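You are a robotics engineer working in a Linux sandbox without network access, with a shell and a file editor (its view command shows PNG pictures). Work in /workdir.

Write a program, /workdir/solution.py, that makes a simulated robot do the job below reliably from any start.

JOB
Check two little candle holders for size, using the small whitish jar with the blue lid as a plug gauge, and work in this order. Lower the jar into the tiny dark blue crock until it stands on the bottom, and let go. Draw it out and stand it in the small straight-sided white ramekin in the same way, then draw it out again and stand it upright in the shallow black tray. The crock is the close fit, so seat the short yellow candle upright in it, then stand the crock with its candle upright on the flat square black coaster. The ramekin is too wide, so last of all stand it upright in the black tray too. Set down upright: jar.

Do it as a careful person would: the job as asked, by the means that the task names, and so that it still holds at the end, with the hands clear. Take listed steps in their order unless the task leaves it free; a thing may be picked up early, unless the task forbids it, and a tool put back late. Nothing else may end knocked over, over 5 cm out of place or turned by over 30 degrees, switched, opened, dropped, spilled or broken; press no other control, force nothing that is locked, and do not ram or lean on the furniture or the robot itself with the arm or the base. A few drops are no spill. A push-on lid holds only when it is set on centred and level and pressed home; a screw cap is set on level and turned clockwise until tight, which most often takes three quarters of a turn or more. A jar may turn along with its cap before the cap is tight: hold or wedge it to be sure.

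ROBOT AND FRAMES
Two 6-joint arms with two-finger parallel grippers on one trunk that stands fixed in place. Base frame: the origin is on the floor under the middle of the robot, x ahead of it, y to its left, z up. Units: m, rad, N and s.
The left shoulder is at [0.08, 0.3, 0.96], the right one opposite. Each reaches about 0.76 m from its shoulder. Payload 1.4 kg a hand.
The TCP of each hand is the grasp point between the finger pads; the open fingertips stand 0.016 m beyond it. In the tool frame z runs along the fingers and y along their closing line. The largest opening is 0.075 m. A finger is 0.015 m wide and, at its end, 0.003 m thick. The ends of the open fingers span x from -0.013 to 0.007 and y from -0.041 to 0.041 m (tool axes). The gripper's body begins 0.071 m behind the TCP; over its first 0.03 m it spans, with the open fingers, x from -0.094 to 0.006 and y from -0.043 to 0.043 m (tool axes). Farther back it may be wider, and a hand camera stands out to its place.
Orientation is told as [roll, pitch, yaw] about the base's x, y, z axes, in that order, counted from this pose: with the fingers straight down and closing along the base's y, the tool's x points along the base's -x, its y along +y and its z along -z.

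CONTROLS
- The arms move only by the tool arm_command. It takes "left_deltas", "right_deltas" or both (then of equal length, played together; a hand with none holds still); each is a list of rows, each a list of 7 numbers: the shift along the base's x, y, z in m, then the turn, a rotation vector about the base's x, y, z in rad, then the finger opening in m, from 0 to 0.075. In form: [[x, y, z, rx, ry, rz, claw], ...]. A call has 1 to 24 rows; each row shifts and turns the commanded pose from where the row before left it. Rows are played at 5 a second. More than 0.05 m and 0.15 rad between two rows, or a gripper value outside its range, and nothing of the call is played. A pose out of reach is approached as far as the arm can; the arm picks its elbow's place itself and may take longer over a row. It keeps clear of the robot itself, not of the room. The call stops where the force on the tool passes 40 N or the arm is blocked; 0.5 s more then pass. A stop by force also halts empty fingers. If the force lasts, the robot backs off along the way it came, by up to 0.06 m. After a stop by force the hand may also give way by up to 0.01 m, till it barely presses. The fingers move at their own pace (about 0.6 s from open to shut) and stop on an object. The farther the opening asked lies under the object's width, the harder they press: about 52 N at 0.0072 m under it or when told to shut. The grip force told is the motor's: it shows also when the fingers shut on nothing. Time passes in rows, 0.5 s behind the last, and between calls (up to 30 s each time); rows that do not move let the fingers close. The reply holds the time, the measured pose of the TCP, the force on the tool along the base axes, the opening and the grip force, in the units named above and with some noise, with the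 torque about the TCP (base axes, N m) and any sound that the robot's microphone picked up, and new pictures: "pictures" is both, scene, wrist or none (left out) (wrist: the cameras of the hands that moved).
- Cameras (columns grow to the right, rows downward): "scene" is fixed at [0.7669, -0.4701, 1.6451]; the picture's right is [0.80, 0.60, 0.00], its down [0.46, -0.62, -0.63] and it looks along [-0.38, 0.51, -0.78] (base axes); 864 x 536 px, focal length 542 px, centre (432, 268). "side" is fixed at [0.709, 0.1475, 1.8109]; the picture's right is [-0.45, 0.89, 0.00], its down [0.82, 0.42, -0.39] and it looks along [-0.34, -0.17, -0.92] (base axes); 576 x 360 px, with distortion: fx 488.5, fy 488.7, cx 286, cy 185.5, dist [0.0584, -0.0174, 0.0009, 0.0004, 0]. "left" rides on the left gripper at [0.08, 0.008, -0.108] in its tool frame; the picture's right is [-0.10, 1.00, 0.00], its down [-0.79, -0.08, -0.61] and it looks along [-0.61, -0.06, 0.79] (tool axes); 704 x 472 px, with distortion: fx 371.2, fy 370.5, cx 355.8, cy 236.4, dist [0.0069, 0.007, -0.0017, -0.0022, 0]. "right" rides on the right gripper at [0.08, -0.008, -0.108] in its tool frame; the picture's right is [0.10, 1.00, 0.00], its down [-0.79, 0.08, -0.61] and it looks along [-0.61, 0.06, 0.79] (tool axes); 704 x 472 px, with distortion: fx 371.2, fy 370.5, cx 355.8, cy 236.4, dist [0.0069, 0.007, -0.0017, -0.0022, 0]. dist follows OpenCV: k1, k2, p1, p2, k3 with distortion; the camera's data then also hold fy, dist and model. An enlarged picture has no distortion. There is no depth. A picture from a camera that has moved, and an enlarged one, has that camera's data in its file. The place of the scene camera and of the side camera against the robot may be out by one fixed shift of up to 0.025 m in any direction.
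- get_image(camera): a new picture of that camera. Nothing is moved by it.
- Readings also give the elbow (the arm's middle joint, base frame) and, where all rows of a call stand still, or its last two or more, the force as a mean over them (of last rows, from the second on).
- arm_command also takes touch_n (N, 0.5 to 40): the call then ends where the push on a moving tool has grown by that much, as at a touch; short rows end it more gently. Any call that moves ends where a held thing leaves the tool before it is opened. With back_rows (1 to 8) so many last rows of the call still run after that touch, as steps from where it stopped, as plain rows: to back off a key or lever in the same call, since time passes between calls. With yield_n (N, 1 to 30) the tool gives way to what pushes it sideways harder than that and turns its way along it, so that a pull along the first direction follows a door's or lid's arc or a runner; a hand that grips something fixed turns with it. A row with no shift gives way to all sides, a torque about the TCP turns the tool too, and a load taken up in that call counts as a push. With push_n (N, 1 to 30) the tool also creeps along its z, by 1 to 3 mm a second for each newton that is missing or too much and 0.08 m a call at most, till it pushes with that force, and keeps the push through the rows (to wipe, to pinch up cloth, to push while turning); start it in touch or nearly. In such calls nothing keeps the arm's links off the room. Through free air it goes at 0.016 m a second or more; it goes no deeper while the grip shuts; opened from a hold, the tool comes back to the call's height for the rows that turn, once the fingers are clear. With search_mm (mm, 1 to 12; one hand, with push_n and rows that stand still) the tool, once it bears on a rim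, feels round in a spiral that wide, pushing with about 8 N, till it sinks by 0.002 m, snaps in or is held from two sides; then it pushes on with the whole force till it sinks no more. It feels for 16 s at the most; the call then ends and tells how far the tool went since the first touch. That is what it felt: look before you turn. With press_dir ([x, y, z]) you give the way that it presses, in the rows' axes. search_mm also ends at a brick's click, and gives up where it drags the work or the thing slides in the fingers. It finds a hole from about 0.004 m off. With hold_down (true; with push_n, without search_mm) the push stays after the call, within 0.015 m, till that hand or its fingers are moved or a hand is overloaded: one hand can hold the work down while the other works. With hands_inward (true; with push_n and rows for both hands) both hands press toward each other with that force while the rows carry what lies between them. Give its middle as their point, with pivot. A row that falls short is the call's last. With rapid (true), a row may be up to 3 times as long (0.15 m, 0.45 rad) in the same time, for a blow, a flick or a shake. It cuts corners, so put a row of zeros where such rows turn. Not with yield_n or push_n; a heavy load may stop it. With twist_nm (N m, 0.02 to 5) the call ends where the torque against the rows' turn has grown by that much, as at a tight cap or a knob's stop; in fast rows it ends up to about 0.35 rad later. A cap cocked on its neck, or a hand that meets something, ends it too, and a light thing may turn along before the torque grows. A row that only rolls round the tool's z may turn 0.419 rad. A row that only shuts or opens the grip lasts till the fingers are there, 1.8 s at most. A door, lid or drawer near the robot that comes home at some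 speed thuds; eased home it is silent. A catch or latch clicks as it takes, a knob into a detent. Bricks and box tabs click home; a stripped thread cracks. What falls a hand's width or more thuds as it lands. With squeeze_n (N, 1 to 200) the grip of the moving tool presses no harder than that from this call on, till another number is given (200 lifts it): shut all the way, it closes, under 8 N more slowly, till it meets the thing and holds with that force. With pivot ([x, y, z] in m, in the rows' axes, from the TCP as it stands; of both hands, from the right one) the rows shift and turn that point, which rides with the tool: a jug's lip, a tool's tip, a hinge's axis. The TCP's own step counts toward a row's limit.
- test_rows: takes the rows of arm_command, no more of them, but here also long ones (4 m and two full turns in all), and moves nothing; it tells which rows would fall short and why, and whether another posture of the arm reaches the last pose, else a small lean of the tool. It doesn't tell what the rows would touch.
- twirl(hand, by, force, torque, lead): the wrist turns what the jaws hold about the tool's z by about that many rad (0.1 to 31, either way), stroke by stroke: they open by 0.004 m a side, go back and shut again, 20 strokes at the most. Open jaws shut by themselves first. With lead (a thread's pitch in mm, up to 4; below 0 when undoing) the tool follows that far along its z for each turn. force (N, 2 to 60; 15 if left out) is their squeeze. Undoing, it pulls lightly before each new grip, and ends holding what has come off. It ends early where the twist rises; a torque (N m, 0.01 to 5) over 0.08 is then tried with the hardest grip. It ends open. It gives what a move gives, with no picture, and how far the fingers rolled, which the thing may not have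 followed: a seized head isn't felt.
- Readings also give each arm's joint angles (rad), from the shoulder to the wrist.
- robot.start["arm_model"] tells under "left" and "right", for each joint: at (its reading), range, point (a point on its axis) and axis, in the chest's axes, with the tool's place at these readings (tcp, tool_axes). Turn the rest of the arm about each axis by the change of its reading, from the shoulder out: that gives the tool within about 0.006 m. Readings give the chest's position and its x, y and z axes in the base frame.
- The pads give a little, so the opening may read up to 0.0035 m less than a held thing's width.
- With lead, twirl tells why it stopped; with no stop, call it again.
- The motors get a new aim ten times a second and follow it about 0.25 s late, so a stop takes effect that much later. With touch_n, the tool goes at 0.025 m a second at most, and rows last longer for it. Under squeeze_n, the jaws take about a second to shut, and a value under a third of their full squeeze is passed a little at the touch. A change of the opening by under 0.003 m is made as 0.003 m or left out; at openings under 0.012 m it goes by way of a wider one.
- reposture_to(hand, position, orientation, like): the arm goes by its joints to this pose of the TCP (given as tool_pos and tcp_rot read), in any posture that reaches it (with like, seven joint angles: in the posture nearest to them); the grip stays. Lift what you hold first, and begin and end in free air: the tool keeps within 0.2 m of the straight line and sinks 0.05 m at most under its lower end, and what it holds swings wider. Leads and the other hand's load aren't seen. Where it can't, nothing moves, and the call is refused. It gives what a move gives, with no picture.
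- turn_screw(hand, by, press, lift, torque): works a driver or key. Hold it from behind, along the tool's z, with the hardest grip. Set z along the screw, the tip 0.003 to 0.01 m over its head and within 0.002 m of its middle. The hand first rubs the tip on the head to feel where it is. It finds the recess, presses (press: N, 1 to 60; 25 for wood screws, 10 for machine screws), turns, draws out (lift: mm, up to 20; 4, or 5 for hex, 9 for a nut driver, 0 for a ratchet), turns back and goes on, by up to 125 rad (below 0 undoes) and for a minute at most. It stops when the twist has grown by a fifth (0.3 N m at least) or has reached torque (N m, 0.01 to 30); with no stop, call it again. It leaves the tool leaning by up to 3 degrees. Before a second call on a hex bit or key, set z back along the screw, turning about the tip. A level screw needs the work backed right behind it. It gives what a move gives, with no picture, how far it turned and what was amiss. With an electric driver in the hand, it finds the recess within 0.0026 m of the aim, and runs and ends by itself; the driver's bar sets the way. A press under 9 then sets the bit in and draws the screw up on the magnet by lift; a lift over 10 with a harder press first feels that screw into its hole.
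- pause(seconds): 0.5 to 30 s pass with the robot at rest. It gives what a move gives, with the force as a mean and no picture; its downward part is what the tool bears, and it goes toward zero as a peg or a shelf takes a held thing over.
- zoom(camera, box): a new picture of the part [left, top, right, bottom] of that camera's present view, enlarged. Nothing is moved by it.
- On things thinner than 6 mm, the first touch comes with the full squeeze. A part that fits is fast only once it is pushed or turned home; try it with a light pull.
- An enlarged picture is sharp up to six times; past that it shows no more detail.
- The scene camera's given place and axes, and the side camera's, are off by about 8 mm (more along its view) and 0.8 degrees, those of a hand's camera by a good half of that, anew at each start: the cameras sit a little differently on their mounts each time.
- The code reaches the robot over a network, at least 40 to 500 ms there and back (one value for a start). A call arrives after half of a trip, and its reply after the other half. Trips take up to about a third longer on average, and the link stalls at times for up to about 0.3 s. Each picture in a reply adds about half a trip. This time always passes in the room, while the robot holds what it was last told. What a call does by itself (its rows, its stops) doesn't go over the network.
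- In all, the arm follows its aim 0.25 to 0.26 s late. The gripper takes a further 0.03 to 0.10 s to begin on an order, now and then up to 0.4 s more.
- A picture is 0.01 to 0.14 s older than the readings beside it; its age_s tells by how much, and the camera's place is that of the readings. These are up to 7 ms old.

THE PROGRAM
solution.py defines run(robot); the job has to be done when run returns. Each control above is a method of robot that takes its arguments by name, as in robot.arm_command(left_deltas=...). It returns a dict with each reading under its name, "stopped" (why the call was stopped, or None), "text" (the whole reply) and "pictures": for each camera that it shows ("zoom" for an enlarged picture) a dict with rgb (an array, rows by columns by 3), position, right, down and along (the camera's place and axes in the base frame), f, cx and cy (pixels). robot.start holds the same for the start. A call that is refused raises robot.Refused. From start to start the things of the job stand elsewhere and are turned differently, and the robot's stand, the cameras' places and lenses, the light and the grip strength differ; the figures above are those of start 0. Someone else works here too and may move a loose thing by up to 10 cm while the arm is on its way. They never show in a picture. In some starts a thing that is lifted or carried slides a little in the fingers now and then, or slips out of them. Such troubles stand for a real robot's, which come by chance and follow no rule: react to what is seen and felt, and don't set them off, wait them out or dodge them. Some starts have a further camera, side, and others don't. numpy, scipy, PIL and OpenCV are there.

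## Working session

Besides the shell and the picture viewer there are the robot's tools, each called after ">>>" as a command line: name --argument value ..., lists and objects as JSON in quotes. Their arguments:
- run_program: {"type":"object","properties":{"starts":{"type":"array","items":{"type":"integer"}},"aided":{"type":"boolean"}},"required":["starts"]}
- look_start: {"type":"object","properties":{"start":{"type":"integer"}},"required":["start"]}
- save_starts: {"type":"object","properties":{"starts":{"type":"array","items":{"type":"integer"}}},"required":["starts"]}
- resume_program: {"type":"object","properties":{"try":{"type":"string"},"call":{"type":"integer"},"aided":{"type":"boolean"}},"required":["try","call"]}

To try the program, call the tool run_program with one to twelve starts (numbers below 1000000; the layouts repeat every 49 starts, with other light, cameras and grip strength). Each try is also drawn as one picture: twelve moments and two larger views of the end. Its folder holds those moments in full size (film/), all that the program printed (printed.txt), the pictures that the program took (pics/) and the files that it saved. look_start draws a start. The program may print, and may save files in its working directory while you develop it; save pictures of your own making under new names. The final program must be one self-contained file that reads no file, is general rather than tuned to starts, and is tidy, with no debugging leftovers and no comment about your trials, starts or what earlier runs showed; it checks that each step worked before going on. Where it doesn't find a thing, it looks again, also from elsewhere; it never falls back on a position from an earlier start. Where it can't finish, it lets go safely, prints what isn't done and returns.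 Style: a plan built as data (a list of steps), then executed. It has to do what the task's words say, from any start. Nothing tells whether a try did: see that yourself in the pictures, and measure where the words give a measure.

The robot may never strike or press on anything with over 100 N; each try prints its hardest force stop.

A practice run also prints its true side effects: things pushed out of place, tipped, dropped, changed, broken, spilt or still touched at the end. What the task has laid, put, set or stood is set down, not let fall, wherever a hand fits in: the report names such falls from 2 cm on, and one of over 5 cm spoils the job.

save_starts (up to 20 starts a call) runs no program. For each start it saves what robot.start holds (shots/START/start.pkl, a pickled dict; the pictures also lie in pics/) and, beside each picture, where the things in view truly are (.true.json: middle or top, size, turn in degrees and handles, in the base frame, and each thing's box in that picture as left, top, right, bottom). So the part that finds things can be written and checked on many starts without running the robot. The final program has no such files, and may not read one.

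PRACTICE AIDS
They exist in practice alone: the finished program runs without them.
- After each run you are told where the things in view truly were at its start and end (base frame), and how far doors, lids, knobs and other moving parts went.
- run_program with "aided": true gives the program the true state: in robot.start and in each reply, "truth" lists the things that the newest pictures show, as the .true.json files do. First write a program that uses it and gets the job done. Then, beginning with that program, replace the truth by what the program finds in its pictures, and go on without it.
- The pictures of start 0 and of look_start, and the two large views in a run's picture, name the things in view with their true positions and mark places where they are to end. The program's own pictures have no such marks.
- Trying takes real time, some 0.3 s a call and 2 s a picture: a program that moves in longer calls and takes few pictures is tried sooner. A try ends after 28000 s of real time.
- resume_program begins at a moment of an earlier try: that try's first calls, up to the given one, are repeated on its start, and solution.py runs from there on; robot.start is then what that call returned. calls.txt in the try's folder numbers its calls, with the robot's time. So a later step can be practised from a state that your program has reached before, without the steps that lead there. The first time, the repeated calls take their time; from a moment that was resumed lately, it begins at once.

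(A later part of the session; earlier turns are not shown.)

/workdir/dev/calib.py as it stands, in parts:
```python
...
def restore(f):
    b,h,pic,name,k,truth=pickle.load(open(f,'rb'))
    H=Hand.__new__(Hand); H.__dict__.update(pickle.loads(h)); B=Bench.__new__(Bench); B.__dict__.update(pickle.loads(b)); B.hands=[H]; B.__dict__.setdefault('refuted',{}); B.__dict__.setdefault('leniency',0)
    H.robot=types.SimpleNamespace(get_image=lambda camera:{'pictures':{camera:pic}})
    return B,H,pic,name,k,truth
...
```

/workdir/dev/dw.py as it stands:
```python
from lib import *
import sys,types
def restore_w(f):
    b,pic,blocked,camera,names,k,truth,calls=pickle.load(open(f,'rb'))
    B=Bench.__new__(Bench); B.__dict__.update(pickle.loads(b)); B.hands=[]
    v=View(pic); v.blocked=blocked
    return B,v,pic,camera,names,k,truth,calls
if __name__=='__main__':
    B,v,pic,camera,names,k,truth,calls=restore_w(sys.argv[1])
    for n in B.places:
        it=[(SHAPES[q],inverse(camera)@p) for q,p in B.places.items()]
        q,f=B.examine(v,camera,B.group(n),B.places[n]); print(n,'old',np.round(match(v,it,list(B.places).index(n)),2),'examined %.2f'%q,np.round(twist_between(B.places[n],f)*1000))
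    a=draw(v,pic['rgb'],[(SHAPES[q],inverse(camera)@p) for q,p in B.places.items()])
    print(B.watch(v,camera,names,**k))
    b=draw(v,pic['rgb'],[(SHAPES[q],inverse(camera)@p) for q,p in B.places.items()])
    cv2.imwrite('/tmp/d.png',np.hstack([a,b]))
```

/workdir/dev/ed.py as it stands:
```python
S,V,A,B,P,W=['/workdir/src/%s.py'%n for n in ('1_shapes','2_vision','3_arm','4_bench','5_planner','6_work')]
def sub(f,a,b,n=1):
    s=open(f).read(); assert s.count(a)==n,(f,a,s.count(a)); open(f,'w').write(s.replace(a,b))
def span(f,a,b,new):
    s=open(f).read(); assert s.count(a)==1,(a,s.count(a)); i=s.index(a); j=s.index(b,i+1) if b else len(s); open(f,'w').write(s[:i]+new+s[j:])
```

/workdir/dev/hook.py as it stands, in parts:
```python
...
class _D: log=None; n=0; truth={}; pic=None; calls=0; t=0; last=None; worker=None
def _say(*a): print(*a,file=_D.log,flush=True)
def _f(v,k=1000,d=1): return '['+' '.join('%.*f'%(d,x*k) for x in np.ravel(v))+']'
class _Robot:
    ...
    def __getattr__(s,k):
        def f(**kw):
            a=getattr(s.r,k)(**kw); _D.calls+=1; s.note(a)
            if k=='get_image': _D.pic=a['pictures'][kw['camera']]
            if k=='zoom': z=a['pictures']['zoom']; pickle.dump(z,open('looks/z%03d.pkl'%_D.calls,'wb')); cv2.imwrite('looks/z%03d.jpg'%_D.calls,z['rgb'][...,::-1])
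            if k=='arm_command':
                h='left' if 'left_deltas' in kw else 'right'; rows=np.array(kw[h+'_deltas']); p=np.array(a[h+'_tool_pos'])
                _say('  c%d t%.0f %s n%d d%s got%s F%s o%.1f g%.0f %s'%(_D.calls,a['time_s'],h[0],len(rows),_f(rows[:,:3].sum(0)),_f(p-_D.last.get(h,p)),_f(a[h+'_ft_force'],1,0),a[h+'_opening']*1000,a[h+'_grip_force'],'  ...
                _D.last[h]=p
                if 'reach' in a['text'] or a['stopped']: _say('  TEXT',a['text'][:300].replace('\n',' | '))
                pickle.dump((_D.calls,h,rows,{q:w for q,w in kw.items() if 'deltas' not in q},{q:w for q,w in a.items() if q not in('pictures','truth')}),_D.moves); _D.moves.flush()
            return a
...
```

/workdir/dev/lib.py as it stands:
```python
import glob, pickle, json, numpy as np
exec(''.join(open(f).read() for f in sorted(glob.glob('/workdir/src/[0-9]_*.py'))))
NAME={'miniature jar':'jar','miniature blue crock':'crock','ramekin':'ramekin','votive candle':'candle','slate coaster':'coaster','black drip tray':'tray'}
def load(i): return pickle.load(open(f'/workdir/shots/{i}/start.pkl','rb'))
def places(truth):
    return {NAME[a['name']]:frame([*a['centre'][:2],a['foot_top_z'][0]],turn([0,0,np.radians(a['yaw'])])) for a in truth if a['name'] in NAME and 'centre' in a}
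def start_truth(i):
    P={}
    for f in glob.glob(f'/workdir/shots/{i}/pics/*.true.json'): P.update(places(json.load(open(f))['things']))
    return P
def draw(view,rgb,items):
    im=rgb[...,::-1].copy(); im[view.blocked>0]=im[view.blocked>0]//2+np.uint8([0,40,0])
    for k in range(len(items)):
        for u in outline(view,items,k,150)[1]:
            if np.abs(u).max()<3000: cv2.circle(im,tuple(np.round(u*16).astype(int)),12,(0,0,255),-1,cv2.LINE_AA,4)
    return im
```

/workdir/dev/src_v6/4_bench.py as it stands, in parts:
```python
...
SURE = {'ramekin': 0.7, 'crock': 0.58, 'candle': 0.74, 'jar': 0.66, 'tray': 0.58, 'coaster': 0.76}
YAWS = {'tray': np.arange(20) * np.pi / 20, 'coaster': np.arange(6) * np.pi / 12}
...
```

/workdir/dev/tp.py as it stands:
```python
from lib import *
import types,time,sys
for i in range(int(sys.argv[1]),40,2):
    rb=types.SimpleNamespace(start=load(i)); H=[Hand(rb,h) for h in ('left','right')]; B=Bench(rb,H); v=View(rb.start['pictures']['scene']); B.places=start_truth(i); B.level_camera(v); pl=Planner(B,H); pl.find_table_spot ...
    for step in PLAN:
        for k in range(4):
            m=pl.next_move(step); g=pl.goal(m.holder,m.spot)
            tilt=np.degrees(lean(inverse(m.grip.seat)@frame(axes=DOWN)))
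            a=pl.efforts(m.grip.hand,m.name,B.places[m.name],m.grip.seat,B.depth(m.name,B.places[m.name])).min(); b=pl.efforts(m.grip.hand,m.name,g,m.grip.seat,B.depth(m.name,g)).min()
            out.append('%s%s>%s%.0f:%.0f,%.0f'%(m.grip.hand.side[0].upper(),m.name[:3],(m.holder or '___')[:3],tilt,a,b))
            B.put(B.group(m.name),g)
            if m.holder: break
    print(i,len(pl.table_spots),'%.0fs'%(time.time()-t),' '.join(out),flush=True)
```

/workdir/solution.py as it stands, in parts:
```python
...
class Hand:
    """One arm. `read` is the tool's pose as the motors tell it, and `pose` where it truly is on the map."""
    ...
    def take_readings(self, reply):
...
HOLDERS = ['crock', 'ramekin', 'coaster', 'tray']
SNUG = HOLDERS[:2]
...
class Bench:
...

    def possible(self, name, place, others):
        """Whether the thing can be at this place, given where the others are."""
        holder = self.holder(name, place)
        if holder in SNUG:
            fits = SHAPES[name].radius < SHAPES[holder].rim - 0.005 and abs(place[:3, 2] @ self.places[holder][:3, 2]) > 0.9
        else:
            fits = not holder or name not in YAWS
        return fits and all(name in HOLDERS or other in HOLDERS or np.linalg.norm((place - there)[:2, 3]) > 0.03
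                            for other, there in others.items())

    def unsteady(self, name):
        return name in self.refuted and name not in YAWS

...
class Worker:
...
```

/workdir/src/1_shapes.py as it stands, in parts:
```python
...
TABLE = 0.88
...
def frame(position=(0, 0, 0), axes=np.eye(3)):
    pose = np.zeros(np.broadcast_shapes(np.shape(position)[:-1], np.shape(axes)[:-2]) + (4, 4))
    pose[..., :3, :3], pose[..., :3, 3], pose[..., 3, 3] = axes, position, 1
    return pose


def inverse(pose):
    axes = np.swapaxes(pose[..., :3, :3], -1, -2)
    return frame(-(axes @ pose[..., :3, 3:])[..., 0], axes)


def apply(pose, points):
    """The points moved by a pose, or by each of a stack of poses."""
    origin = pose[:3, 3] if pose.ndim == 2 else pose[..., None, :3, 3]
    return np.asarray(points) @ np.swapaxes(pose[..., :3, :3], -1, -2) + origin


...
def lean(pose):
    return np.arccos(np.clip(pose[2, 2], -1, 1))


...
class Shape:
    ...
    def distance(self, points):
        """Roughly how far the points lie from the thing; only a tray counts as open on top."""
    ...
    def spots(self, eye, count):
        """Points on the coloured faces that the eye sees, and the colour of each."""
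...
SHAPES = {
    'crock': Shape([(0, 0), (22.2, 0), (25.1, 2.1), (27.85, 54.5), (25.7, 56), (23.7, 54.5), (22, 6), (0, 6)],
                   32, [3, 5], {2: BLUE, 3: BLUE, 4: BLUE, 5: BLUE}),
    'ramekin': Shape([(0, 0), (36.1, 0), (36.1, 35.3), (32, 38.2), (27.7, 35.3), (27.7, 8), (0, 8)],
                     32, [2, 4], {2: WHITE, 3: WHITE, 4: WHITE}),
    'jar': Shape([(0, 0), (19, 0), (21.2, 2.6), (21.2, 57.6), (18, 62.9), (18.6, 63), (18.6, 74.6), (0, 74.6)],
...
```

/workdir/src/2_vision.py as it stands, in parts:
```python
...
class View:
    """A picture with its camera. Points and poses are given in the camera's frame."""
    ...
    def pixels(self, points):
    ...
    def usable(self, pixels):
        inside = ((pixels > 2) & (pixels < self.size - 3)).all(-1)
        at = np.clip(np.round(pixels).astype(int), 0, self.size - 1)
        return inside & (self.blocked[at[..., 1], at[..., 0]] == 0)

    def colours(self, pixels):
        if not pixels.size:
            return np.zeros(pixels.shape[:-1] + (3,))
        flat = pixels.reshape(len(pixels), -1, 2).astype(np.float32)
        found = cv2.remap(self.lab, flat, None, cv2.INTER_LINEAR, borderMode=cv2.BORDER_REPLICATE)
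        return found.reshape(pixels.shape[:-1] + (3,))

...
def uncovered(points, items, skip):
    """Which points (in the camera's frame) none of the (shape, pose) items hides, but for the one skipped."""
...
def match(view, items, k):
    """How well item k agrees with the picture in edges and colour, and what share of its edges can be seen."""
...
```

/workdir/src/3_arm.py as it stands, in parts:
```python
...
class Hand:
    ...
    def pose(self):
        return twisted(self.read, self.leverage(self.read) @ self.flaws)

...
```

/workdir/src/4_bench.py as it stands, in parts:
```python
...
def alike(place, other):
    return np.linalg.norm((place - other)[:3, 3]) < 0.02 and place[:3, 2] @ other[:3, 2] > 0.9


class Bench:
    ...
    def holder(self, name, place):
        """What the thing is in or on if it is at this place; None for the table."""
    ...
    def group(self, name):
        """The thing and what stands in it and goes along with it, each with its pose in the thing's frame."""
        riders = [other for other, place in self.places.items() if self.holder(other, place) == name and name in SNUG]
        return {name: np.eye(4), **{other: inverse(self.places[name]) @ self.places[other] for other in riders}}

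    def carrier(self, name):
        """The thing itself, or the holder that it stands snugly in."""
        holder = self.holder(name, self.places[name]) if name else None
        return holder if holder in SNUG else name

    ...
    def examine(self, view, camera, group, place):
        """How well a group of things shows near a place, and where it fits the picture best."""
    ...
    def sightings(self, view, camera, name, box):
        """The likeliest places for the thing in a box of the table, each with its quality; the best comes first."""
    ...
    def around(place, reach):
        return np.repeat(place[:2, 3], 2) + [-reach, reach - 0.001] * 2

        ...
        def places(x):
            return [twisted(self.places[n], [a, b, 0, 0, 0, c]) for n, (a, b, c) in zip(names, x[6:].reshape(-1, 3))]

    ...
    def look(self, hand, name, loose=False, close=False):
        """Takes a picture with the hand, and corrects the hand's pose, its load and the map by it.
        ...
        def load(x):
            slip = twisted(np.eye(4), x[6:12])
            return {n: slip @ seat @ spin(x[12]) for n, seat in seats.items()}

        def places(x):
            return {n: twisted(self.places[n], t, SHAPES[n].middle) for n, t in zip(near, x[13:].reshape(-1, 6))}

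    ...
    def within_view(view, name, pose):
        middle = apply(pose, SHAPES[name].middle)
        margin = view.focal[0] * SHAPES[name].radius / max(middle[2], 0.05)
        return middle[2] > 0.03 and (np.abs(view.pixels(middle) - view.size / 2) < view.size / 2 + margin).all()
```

```bash
cd /workdir/dev && cat > tz.py <<'E'
from dw import *
import time,os
jobs=[]
for run in sorted(glob.glob('/workdir/runs/%s/looks/'%sys.argv[2])):
    for w in sorted(glob.glob(run+'w*.pkl')):
        calls=pickle.load(open(w,'rb'))[7]; c=calls+1
        while os.path.exists(run+'z%03d.pkl'%c): jobs.append((w,run+'z%03d.pkl'%c)); c+=1
for w,zf in jobs[int(sys.argv[1])::2]:
    B,v,pic,camera,names,k,truth,calls=restore_w(w); z=pickle.load(open(zf,'rb')); zv=View(z,enlarged=True)
    ref=np.median([apply(B.places[q],SHAPES[q].middle)[:2]-truth[q]['centre'][:2] for q in B.places if q in truth and q not in B.refuted],0)
    ray=B.camera[:3,:3]@np.r_[(zv.size/2-zv.centre)/zv.focal,1]; lead=frame(B.camera[:3,3]+ray*(TABLE+0.025-B.camera[2,3])/ray[2])
    for n in [n for n in B.refuted if n in B.places and n not in YAWS and B.carrier(n)==n or n=='jar' and n in B.refuted and n in B.places]:
        t=time.time(); B.refuted[n]=[]; s=B.sightings(zv,B.camera,n,B.around(lead,0.12)); L=[]
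        for q,p in s:
            if all(not alike(p,o) for _,o in L): L.append((q,p))
        print(zf[14:].replace('/looks',''),n,'true',truth[n]['tilt'],'%.0fs'%(time.time()-t),*['| %.2f tilt%.0f err%s'%(q,np.degrees(lean(p)),np.round((apply(p,SHAPES[n].middle)[:2]-truth[n]['centre'][:2]-ref)*1000).astype(int)) for q,p in L[:3]],flush=True)
E
export OMP_NUM_THREADS=1; (python tz.py 0 '02[4-7]*' > /tmp/a0.txt 2>&1 &) ; python tz.py 1 '02[4-7]*' > /tmp/a1.txt 2>&1; sleep 15; sort /tmp/a0.txt /tmp/a1.txt
```

```text
024_start28/z232.pkl crock true 88 2s | 0.40 tilt75 err[0 2] | 0.37 tilt115 err[-2  1] | 0.29 tilt93 err[-5  6]
024_start28/z257.pkl crock true 88 2s | 0.87 tilt87 err[1 1] | 0.35 tilt117 err[-1  2] | 0.28 tilt93 err[-14 -15]
024_start28/z324.pkl crock true 0 2s | 0.61 tilt4 err[2 0] | 0.43 tilt35 err[-10   0] | 0.30 tilt31 err[-4 -9]
024_start28/z325.pkl crock true 0 2s | 0.93 tilt0 err[1 0] | 0.43 tilt34 err[-10   0] | 0.25 tilt32 err[-2 10]
025_start19/z050.pkl jar true 0 2s | 0.76 tilt0 err[0 1] | 0.51 tilt92 err[-12  11] | 0.29 tilt47 err[-17  25]
025_start19/z078.pkl jar true 0 2s | 0.73 tilt0 err[-1  2] | 0.38 tilt35 err[-16  14] | 0.37 tilt112 err[-15  13]
025_start19/z265.pkl crock true 0 2s | 0.94 tilt0 err[-2  3] | 0.30 tilt42 err[-16  17] | 0.26 tilt42 err[-3  1]
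025_start19/z266.pkl crock true 0 2s | 0.54 tilt4 err[-1  3] | 0.32 tilt43 err[-1  3] | 0.28 tilt66 err[-24  17]
025_start19/z287.pkl crock true 0 2s | 0.95 tilt1 err[-2  3] | 0.33 tilt42 err[-1  2] | 0.27 tilt40 err[-15  17]
025_start19/z291.pkl crock true 0 2s | 0.93 tilt0 err[-2  3] | 0.47 tilt94 err[-2  1] | 0.26 tilt39 err[-15  17]
025_start19/z295.pkl candle true 0 2s | 0.49 tilt42 err[-17  19] | 0.44 tilt118 err[-14  20] | 0.40 tilt126 err[-24  16]
025_start19/z295.pkl crock true 0 1s | 0.65 tilt4 err[-1  2] | 0.42 tilt93 err[-3  2] | 0.31 tilt66 err[ 3 -5]
025_start19/z296.pkl candle true 0 2s | 0.59 tilt44 err[-21  14] | 0.50 tilt123 err[-20  15] | 0.45 tilt118 err[-15  20]
025_start19/z296.pkl crock true 0 1s | 0.87 tilt1 err[-2  3] | 0.44 tilt93 err[-2  1] | 0.39 tilt64 err[ 5 -4]
025_start19/z322.pkl crock true 0 2s | 0.95 tilt1 err[-3  0] | 0.31 tilt41 err[-10   9] | 0.30 tilt39 err[-12   0]
025_start19/z323.pkl crock true 0 2s | 0.42 tilt5 err[-2  1] | 0.31 tilt41 err[-10   9] | 0.22 tilt38 err[3 6]
025_start23/z035.pkl jar true 90 2s | 0.84 tilt92 err[-1  0] | 0.29 tilt0 err[ 65 -52] | 0.14 tilt1 err[ -6 -53]
025_start23/z043.pkl jar true 90 2s | 0.90 tilt91 err[0 0] | 0.31 tilt0 err[ 65 -52] | 0.20 tilt1 err[ 32 -89]
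025_start23/z051.pkl jar true 90 2s | 0.89 tilt91 err[0 0] | 0.31 tilt0 err[ 66 -51] | 0.20 tilt1 err[ 33 -88]
025_start23/z059.pkl jar true 90 2s | 0.90 tilt91 err[0 0] | 0.54 tilt110 err[-4 -5] | 0.31 tilt0 err[ 66 -52]
025_start23/z061.pkl jar true 90 2s | 0.90 tilt91 err[0 0] | 0.30 tilt0 err[ 66 -52] | 0.20 tilt1 err[ 33 -89]
025_start23/z063.pkl jar true 90 2s | 0.89 tilt91 err[0 0] | 0.30 tilt0 err[ 66 -52] | 0.13 tilt3 err[ -7 -52]
025_start23/z071.pkl jar true 90 2s | 0.89 tilt91 err[0 0] | 0.30 tilt0 err[ 65 -52] | 0.19 tilt1 err[ 33 -89]
025_start23/z073.pkl jar true 90 2s | 0.89 tilt91 err[0 0] | 0.29 tilt0 err[ 65 -52] | 0.14 tilt1 err[ -6 -53]
025_start26/z015.pkl jar true 0 2s | 0.69 tilt1 err[0 0] | 0.40 tilt35 err[ 5 20] | 0.33 tilt7 err[  0 131]
027_start29/z239.pkl crock true 0 2s | 0.93 tilt1 err[ 1 -5] | 0.26 tilt43 err[ 10 -22] | 0.24 tilt38 err[ 16 -11]
027_start30/z081.pkl jar true 59 2s | 0.86 tilt59 err[-1  2] | 0.69 tilt43 err[-14  17] | 0.51 tilt43 err[ 3 22]
027_start30/z092.pkl jar true 59 2s | 0.86 tilt59 err[-1  1] | 0.57 tilt41 err[-12  18] | 0.54 tilt9 err[-11  40]
027_start30/z100.pkl jar true 59 2s | 0.42 tilt116 err[210   9] | 0.41 tilt112 err[224  10] | 0.39 tilt67 err[211  22]
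027_start30/z102.pkl jar true 59 2s | 0.82 tilt59 err[-1  1] | 0.48 tilt47 err[ 61 -82] | 0.43 tilt65 err[-20  -6]
027_start30/z113.pkl jar true 59 2s | 0.42 tilt113 err[224  10] | 0.41 tilt116 err[210   9] | 0.39 tilt68 err[212  21]
027_start30/z115.pkl jar true 59 3s | 0.42 tilt116 err[210   9] | 0.41 tilt113 err[224  10] | 0.38 tilt67 err[212  22]
027_start30/z117.pkl jar true 59 2s | 0.41 tilt116 err[210   9] | 0.41 tilt100 err[225   7] | 0.39 tilt67 err[211  21]
027_start30/z119.pkl jar true 59 3s | 0.44 tilt114 err[224  10] | 0.43 tilt118 err[220  -2] | 0.43 tilt117 err[210   9]
027_start31/z089.pkl jar true 90 2s | 0.87 tilt90 err[1 0] | 0.56 tilt60 err[  7 -36] | 0.48 tilt120 err[  6 -56]
027_start31/z103.pkl jar true 90 2s | 0.91 tilt90 err[ 2 -4] | 0.65 tilt90 err[-22 -62] | 0.47 tilt121 err[ -6 -57]
027_start31/z241.pkl jar true 0 2s | 0.82 tilt1 err[0 1] | 0.53 tilt112 err[-20  34] | 0.52 tilt40 err[-11  19]
027_start31/z256.pkl jar true 90 2s | 0.89 tilt90 err[0 1] | 0.50 tilt63 err[ 20 -35] | 0.49 tilt116 err[ 25 -52]
027_start31/z259.pkl jar true 90 2s | 0.89 tilt90 err[0 1] | 0.50 tilt62 err[ 21 -35] | 0.46 tilt115 err[ 25 -52]
027_start31/z344.pkl jar true 0 2s | 0.85 tilt1 err[0 1] | 0.52 tilt67 err[-3  4] | 0.49 tilt114 err[-22  26]
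027_start31/z380.pkl jar true 0 2s | 0.92 tilt1 err[0 1] | 0.53 tilt66 err[-2  4] | 0.47 tilt114 err[-22  26]
027_start31/z620.pkl jar true 0 2s | 0.88 tilt1 err[0 1] | 0.52 tilt68 err[-3  4] | 0.47 tilt114 err[-22  24]
027_start31/z695.pkl jar true 0 2s | 0.86 tilt1 err[-1  0] | 0.46 tilt36 err[-14  17] | 0.41 tilt114 err[-21  24]
027_start31/z757.pkl jar true 0 2s | 0.89 tilt1 err[-1  0] | 0.55 tilt72 err[-6  4] | 0.45 tilt37 err[-17  15]
```

```bash
cd /workdir/dev && cat > le.py <<'E'
from calib import *
import lib
out=[]
for f in sorted(glob.glob('/workdir/runs/02[5-7]*/looks/[0-9]*.pkl'))[int(sys.argv[1])::2]:
    if '027_start31' in f and int(f[-7:-4])>20: continue
    B,H,pic,name,k,truth=restore(f)
    try: B.look(H,name,**k)
    except Setback: continue
    v=H.last_view; back=inverse(H.pose@H.mount)
    P={**{n:H.pose@s for n,s in H.load.items()},**B.places}; items=[(SHAPES[n],back@p) for n,p in P.items()]
    for j,n in enumerate(P):
        if not B.within_view(v,n,items[j][1]): continue
        m=match(v,items,j); lab=None
        if n=='candle':
            sp,_=SHAPES[n].spots(inverse(items[j][1])[:3,3],120); sp=apply(items[j][1],sp); fr=uncovered(sp,items,j)&v.usable(v.pixels(sp))
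            if fr.sum()>5: lab=np.r_[np.median(v.colours(v.pixels(sp[fr])),0),v.bright]
        out.append((f,n,n==name,n in H.load,m.quality,m.shown,m.edges,float(SHAPES[n].distance(apply(inverse(P[n]),H.pose[:3,3]))),lab))
pickle.dump(out,open('/tmp/le%s.pkl'%sys.argv[1],'wb'))
E
export OMP_NUM_THREADS=1; (python le.py 0 > /tmp/a0.txt 2>&1 &) ; python le.py 1; sleep 15; cat /tmp/a0.txt; python - <<'E'
import pickle,numpy as np
R=pickle.load(open('/tmp/le0.pkl','rb'))+pickle.load(open('/tmp/le1.pkl','rb'))
for r in sorted([r for r in R if not r[2] and not r[3] and r[5]>0.4 and r[6]<0.4],key=lambda r:r[0]): print(r[0][14:].replace('/looks',''),r[1],np.round(r[4:8],2))
C=[r for r in R if r[8] is not None and r[6]>0.6]
print(len(C)); 
for r in [r for r in C if r[4]<0.5*r[6]][::5]: print(r[0][14:].replace('/looks',''),np.round(r[4:7],2),np.round(r[8]))
E
```

```text
025_start19/054.pkl ramekin [0.35 0.73 0.35 0.13]
025_start26/039.pkl coaster [0.1  0.41 0.39 0.07]
026_start34/009.pkl crock [0.2  0.51 0.2  0.06]
026_start34/043.pkl candle [ 0.    0.48  0.35 -0.  ]
027_start30/013.pkl jar [0.04 0.8  0.17 0.16]
027_start30/016.pkl jar [0.22 0.83 0.27 0.17]
027_start31/015.pkl tray [0.03 0.57 0.18 0.1 ]
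027_start31/016.pkl tray [0.04 0.52 0.19 0.05]
027_start31/017.pkl tray [0.08 0.51 0.26 0.04]
027_start31/018.pkl tray [0.17 0.53 0.26 0.04]
027_start31/020.pkl jar [0.   1.   0.22 0.17]
331
025_start19/053.pkl [0.   0.3  0.76] [99. -0.  0. 94.]
026_start34/040.pkl [0.43 0.5  0.97] [99. -7. 22. 86.]
027_start33/033.pkl [0.   0.48 0.89] [99. -4. 14. 83.]
027_start36/036.pkl [0.   0.48 0.95] [77.  3.  8. 71.]
027_start39/034.pkl [0.17 0.48 0.95] [99. -7. 20. 85.]
025_start19/060.pkl [0.   0.48 0.85] [82.  0.  6. 86.]
025_start35/038.pkl [0.   0.39 0.62] [26.  7. -4. 75.]
027_start23/041.pkl [0.   0.49 0.72] [99. -1.  5. 82.]
027_start36/033.pkl [0.11 0.49 0.85] [80.  1. 25. 68.]
027_start37/038.pkl [0.   0.48 0.89] [77.  1.  7. 79.]
027_start39/039.pkl [0.   0.46 0.85] [84.  1. 10. 82.]
```

```bash
cd /workdir/dev && cat > fq.py <<'E'
from dw import *
for run in sorted(glob.glob('/workdir/runs/0[12]*/looks/')):
    ws=sorted(glob.glob(run+'w*.pkl'))
    if not ws: continue
    try: B,v,pic,camera,names,k,truth,calls=restore_w(ws[-1])
    except Exception as e: continue
    B.__dict__.setdefault('refuted',{}); B.__dict__.setdefault('leniency',0)
    if 'candle' not in B.places or B.holder('candle',B.places['candle'])!='crock': continue
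    q={n:B.examine(v,camera,B.group(n),B.places[n])[0]-SURE[n] for n in SURE if n in B.places}
    back=inverse(camera); p=back@B.places['candle']; sp=apply(p,np.c_[np.random.default_rng(0).uniform(-.012,.012,(30,2)),np.full(30,.0495)])
    print(run[14:-7],' '.join('%s %.2f'%(n[:3],x) for n,x in q.items()),np.round(np.median(v.colours(v.pixels(sp)),0)),'%.0f'%v.bright)
E
python fq.py
```

```text
015_start7 cro 0.24 can 0.09 jar 0.30 tra 0.32 coa 0.24 [86. -3. 50.] 81
016_start10 cro 0.22 can 0.17 jar 0.16 tra 0.24 coa 0.24 [79.  3. 48.] 79
016_start11 cro 0.22 can 0.18 jar 0.31 tra 0.39 coa 0.24 [89. -3. 50.] 82
016_start12 cro 0.15 can 0.12 jar 0.31 tra 0.32 coa 0.22 [81. -2. 44.] 79
016_start13 cro 0.21 can 0.12 jar -0.66 tra 0.13 coa 0.24 [88. -0. 44.] 80
016_start14 cro 0.16 can 0.16 jar 0.31 tra 0.20 coa 0.22 [82.  1. 44.] 79
016_start15 cro -0.08 can 0.20 jar 0.29 tra 0.31 coa 0.21 [79. -3. 46.] 75
016_start8 cro 0.33 can -0.21 jar 0.30 tra 0.37 coa 0.22 [80. -6. 45.] 78
016_start9 cro 0.30 can 0.20 jar 0.32 tra 0.40 coa 0.21 [81. -1. 46.] 81
017_start16 ram -0.70 cro 0.01 can -0.74 jar -0.66 tra -0.58 coa 0.23 [12.  1.  1.] 64
018_start17 ram 0.04 cro 0.12 can -0.53 jar 0.19 tra 0.07 coa 0.21 [85. -3. 42.] 83
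019_start18 ram 0.21 cro 0.07 can 0.07 jar 0.31 tra 0.24 coa 0.23 [90. -4. 50.] 86
020_start20 ram 0.27 cro 0.21 can 0.18 jar 0.33 tra 0.34 coa 0.24 [88. -3. 38.] 84
021_start22 ram 0.20 cro 0.31 can 0.07 jar 0.25 tra 0.34 coa 0.23 [67. -3. 39.] 67
022_start24 ram 0.27 cro 0.16 can 0.21 jar 0.30 tra 0.36 coa 0.24 [81. -4. 46.] 77
023_start27 ram 0.21 cro -0.08 can 0.09 jar 0.22 tra 0.28 coa 0.24 [83. -0. 39.] 76
024_start28 ram 0.25 cro 0.22 can 0.24 jar 0.32 tra 0.22 coa 0.24 [89. -0. 48.] 85
025_start19 ram 0.22 cro 0.31 can -0.05 jar 0.27 tra 0.22 coa 0.22 [94. -9. 51.] 91
025_start21 ram 0.19 cro 0.29 can 0.24 jar 0.22 tra 0.21 coa 0.23 [81. -1. 44.] 83
025_start25 ram 0.27 cro 0.23 can 0.23 jar 0.32 tra 0.39 coa 0.23 [89. -5. 45.] 82
025_start26 ram 0.18 cro 0.14 can 0.05 jar 0.28 tra 0.25 coa 0.24 [92. -4. 40.] 86
025_start32 ram 0.27 cro 0.22 can 0.23 jar 0.29 tra 0.42 coa 0.24 [83. -4. 47.] 78
025_start35 ram 0.24 cro 0.23 can 0.10 jar 0.24 tra 0.28 coa 0.24 [78.  0. 49.] 77
026_start34 ram 0.23 cro 0.24 can 0.19 jar 0.20 tra 0.31 coa 0.24 [82. -0. 47.] 80
027_start19 ram -0.48 cro 0.20 can 0.09 jar -0.32 tra 0.03 coa 0.23 [82. -4. 43.] 76
027_start23 ram 0.19 cro 0.21 can 0.07 jar 0.27 tra 0.37 coa 0.24 [87. -4. 41.] 79
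027_start29 ram 0.16 cro 0.18 can 0.22 jar 0.13 tra 0.14 coa 0.24 [86. -7. 46.] 86
027_start33 ram 0.25 cro 0.21 can 0.12 jar 0.23 tra 0.37 coa 0.24 [78. -4. 48.] 78
027_start36 ram 0.24 cro 0.21 can 0.21 jar 0.22 tra 0.18 coa 0.24 [83.  3. 50.] 83
027_start37 ram 0.11 cro 0.04 can -0.14 jar -0.14 tra 0.31 coa 0.20 [11.  1.  3.] 70
027_start38 ram 0.24 cro 0.25 can 0.14 jar 0.28 tra 0.23 coa 0.24 [85. -1. 48.] 80
027_start39 ram -0.21 cro 0.16 can 0.20 jar 0.19 tra 0.22 coa 0.24 [82. -3. 45.] 79
```

```bash
cd /workdir/dev && python - <<'E'
from ed import *
span(B,"    def possible(self","    def unsteady",'''    def possible(self, name, place, others):
        """Whether the thing can be at this place, given where the others are."""
        shape, holder = SHAPES[name], self.holder(name, place)
        if holder in SNUG:
            fits = shape.radius < SHAPES[holder].rim - 0.005 and abs(place[:3, 2] @ self.places[holder][:3, 2]) > 0.9
        else:
            fits = not holder or name not in YAWS
        kernel = apply(place, 0.4 * shape.middle + 0.6 * shape.grid.reshape(-1, 3))
        return fits and (name in HOLDERS or all(SHAPES[other].distance(apply(inverse(there), kernel)).min() > 0
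                                                for other, there in others.items() if other != holder))

''')
E
cat > drop.py <<'E'


# ======== development: open the fingers during a carry, to practise finding and standing up a fallen thing
_cmd=Hand.command
def _command(h,rows,**o):
    st=_D.drop; rng=st['rng']
    if h.load and h.held==st['what'] and not st['done'] and len(rows)>=20 and h.laden:
        st['carry']+=1
        if st['carry']>=st['at']:
            k=int(rng.integers(3,17)); rows=np.array(rows)[:k+2]; w=h.opening+0.006
            d=[[*map(float,r),0.0 if i<k else w] for i,r in enumerate(rows)]
            h.take_readings(h.robot.arm_command(**{h.side+'_deltas':d})); st['done']=1
            _say('DROP',h.held,'row',k,_f((h.pose@h.load[h.held])[:3,3],1000,0))
            return _cmd(h,np.zeros((5,6)))
    return _cmd(h,rows,**o)
Hand.command=_command
_co=Worker.carry_out
def _carry(s,step,put_aside):
    st=_D.drop
    if st['done']==1:
        st['done']=2
        if all(t.get('tilt',0)<8 for t in _D.truth.values()) and st['tries']<4: st.update(done=0,tries=st['tries']+1); _say('UPRIGHT, again')
    _co(s,step,put_aside)
    if st['done']: _say('RECOVERED'); raise SystemExit
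Worker.carry_out=_carry
_run2=run
def run(robot):
    rng=np.random.default_rng(int(abs(robot.start['left_tool_pos'][0])*1e6)+_SEED)
    _D.drop=dict(rng=rng,what=_WHAT[rng.integers(len(_WHAT))],done=0,carry=0,tries=0); _D.drop['at']=rng.choice([1,1,2,2,3]) if _D.drop['what']=='jar' else 1
    try: _run2(robot)
    except SystemExit: print('recovered')
E
cat > build.sh <<'E'
#!/bin/bash
cd /workdir
if [ "$1" = final ]; then cat src/[0-9]_*.py > solution.py; else cat src/[0-9]_*.py dev/hook.py > solution.py; fi
if [ "$1" = knock -o "$1" = drop ]; then cat dev/$1.py >> solution.py; echo "_WHAT='$2'.split(','); _SEED=${3:-0}" >> solution.py; fi
python -m py_compile solution.py && wc -l solution.py
E
export OMP_NUM_THREADS=1; (python tp.py 0 > /tmp/tp0.txt 2>&1 &) ; python tp.py 1 > /tmp/tp1.txt 2>&1; sleep 10; sort -n /tmp/tp0.txt /tmp/tp1.txt | grep -E '___|Error|:[3-9],|,[3-9] '; cat /tmp/tp?.txt | wc -l; ./build.sh drop jar
```

```text
8 137 7s Rjar>cro60:0,1 Lram>___45:0,0 Rjar>ram60:1,0 Ljar>tra45:0,0 Rcan>cro60:0,0 Rcro>coa55:0,0 Lram>tra40:0,0
19 121 7s Rcro>___65:4,1 Ljar>cro40:0,0 Ljar>ram55:0,0 Ljar>tra55:0,0 Lcan>cro40:0,0 Rcro>coa35:0,0 Lram>tra45:0,0
25 125 8s Rcro>___65:5,3 Ljar>cro45:0,0 Ljar>ram55:0,1 Ljar>tra55:0,0 Lcan>cro35:0,0 Rcro>coa40:0,0 Lram>tra50:0,0
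26 34 3s Rjar>cro60:0,0 Rjar>ram65:0,4 Ljar>tra50:0,0 Rcan>cro55:0,1 Rcro>coa50:0,0 Lram>tra45:0,0
34 112 5s Rcro>___65:6,1 Rjar>cro50:0,0 Ljar>ram50:0,0 Ljar>tra50:0,0 Rcan>cro40:0,0 Rcro>coa35:0,0 Lram>tra45:0,0
38 74 3s Rjar>cro65:0,1 Rjar>ram65:1,0 Ljar>tra50:0,0 Rcan>cro60:1,3 Rcro>coa60:1,0 Lram>tra45:0,0
40
1758 solution.py
```

>>> run_program --starts '[30]' --aided true

```text
start 30: the program ran to its end; ended at 411 s after 197 calls; force stops 0; side effects: none; picture: runs/028_start30/film.png
truly, at the start (base frame, m): miniature jar middle [0.444, -0.08, 0.917], turned -29.0 degrees; blue pot top [0.605, -0.096, 0.886], turned 51.0 degrees; ramekin top [0.528, 0.08, 0.888], turned 34.0 degrees; black drip tray middle [0.496, 0.325, 0.892], turned -60.0 degrees; votive candle middle [0.455, -0.205, 0.905], turned 18.0 degrees; miniature blue crock middle [0.605, -0.096, 0.908], turned 51.0 degrees; slate coaster middle [0.66, -0.301, 0.884], turned 0.0 degrees; ramekin middle [0.528, 0.08, 0.897], turned 34.0 degrees; canning table right drawer middle [0.606, -0.193, 0.743], slid to 0.0 (shut 0.0, open 0.36); canning table middle drawer middle [0.606, 0.4, 0.743], slid to 0.0 (shut 0.0, open 0.36)
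truly, at the end (base frame, m): miniature jar middle [0.609, -0.096, 0.923], turned -134.0 degrees; blue pot top [0.609, -0.095, 0.886], turned 49.0 degrees; ramekin top [0.528, 0.08, 0.888], turned 34.0 degrees; black drip tray middle [0.496, 0.325, 0.892], turned -60.0 degrees; votive candle middle [0.455, -0.205, 0.905], turned 18.0 degrees; miniature blue crock middle [0.609, -0.095, 0.908], turned 49.0 degrees; slate coaster middle [0.66, -0.301, 0.884], turned 0.0 degrees; ramekin middle [0.528, 0.08, 0.897], turned 34.0 degrees; masa dough ball middle [0.762, 0.016, 0.902]; dough plate middle [0.76, 0.015, 0.892], turned -90.0 degrees; juice glass middle [0.76, -0.3, 0.925], turned -90.0 degrees; citrus press middle [0.88, -0.16, 0.984], turned -90.0 degrees; orange half middle [0.83, -0.44, 0.91], turned -90.0 degrees; citrus press lever middle [0.962, -0.16, 1.188], turned to 0.0 degrees (shut 0.0, open 85.0)
truly, parts that move: canning table right drawer slides from 0 (shut) to 360 (open) mm: 0 at the start, 0 to 0 on the way, 0 at the end; canning table middle drawer slides from 0 (shut) to 360 (open) mm: 0 at the start, 0 to 0 on the way, 0 at the end; citrus press lever turns from 0 (shut) to 85 (open) degrees: 0 at the start, 0 to 0 on the way, 0 at the end
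Setback: the jar has slipped out of the fingers.
Setback: the jar has slipped out of the fingers.
recovered
```

```bash
cd /workdir && cat > dev/rs.sh <<'E'
#!/bin/bash
# brief recovery story of runs
for d in /workdir/runs/$1*/; do echo "== $(basename $d)"; awk '/^DROP|^SETBACK/{p=1} p' $d/dbg.txt | grep -E '^(DROP|SETBACK|HUNT|MOVE|RECOV|UPRIGHT|Traceback|.*Error)' | cut -c1-${2:-130} | head -${3:-24}; done
E
chmod +x dev/rs.sh; dev/rs.sh 028
```

```text
== 028_start30
DROP jar row 4 [483 -124 927]
SETBACK c31 the jar has slipped out of the fingers
HUNT c37 jar 0.91 [468 -117 917] [-0.01 0.01 1.00] true [476 -102 917] 0
UPRIGHT, again
MOVE right jar > crock [0 0 0] tilt 45 effort 0.4 
DROP jar row 8 [538 -173 926]
SETBACK c57 the jar has slipped out of the fingers
HUNT c63 jar 0.90 [526 -93 901] [0.50 0.87 0.00] true [533 -80 901] 90
MOVE right jar > None [450 -50 880] tilt 120 effort 19.9 LYING
MOVE left jar > None [450 25 880] tilt -40 effort 3.6 
MOVE left jar > None [450 0 880] tilt -50 effort 4.8 
HUNT c113 jar 0.36 [553 -69 913] [0.93 -0.00 0.38] true [457 -35 901] 90
HUNT c150 jar 0.92 [449 -6 917] [-0.00 0.01 1.00] true [457 8 917] 0
MOVE right jar > crock [0 0 0] tilt 45 effort 1.3 
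RECOVERED
```

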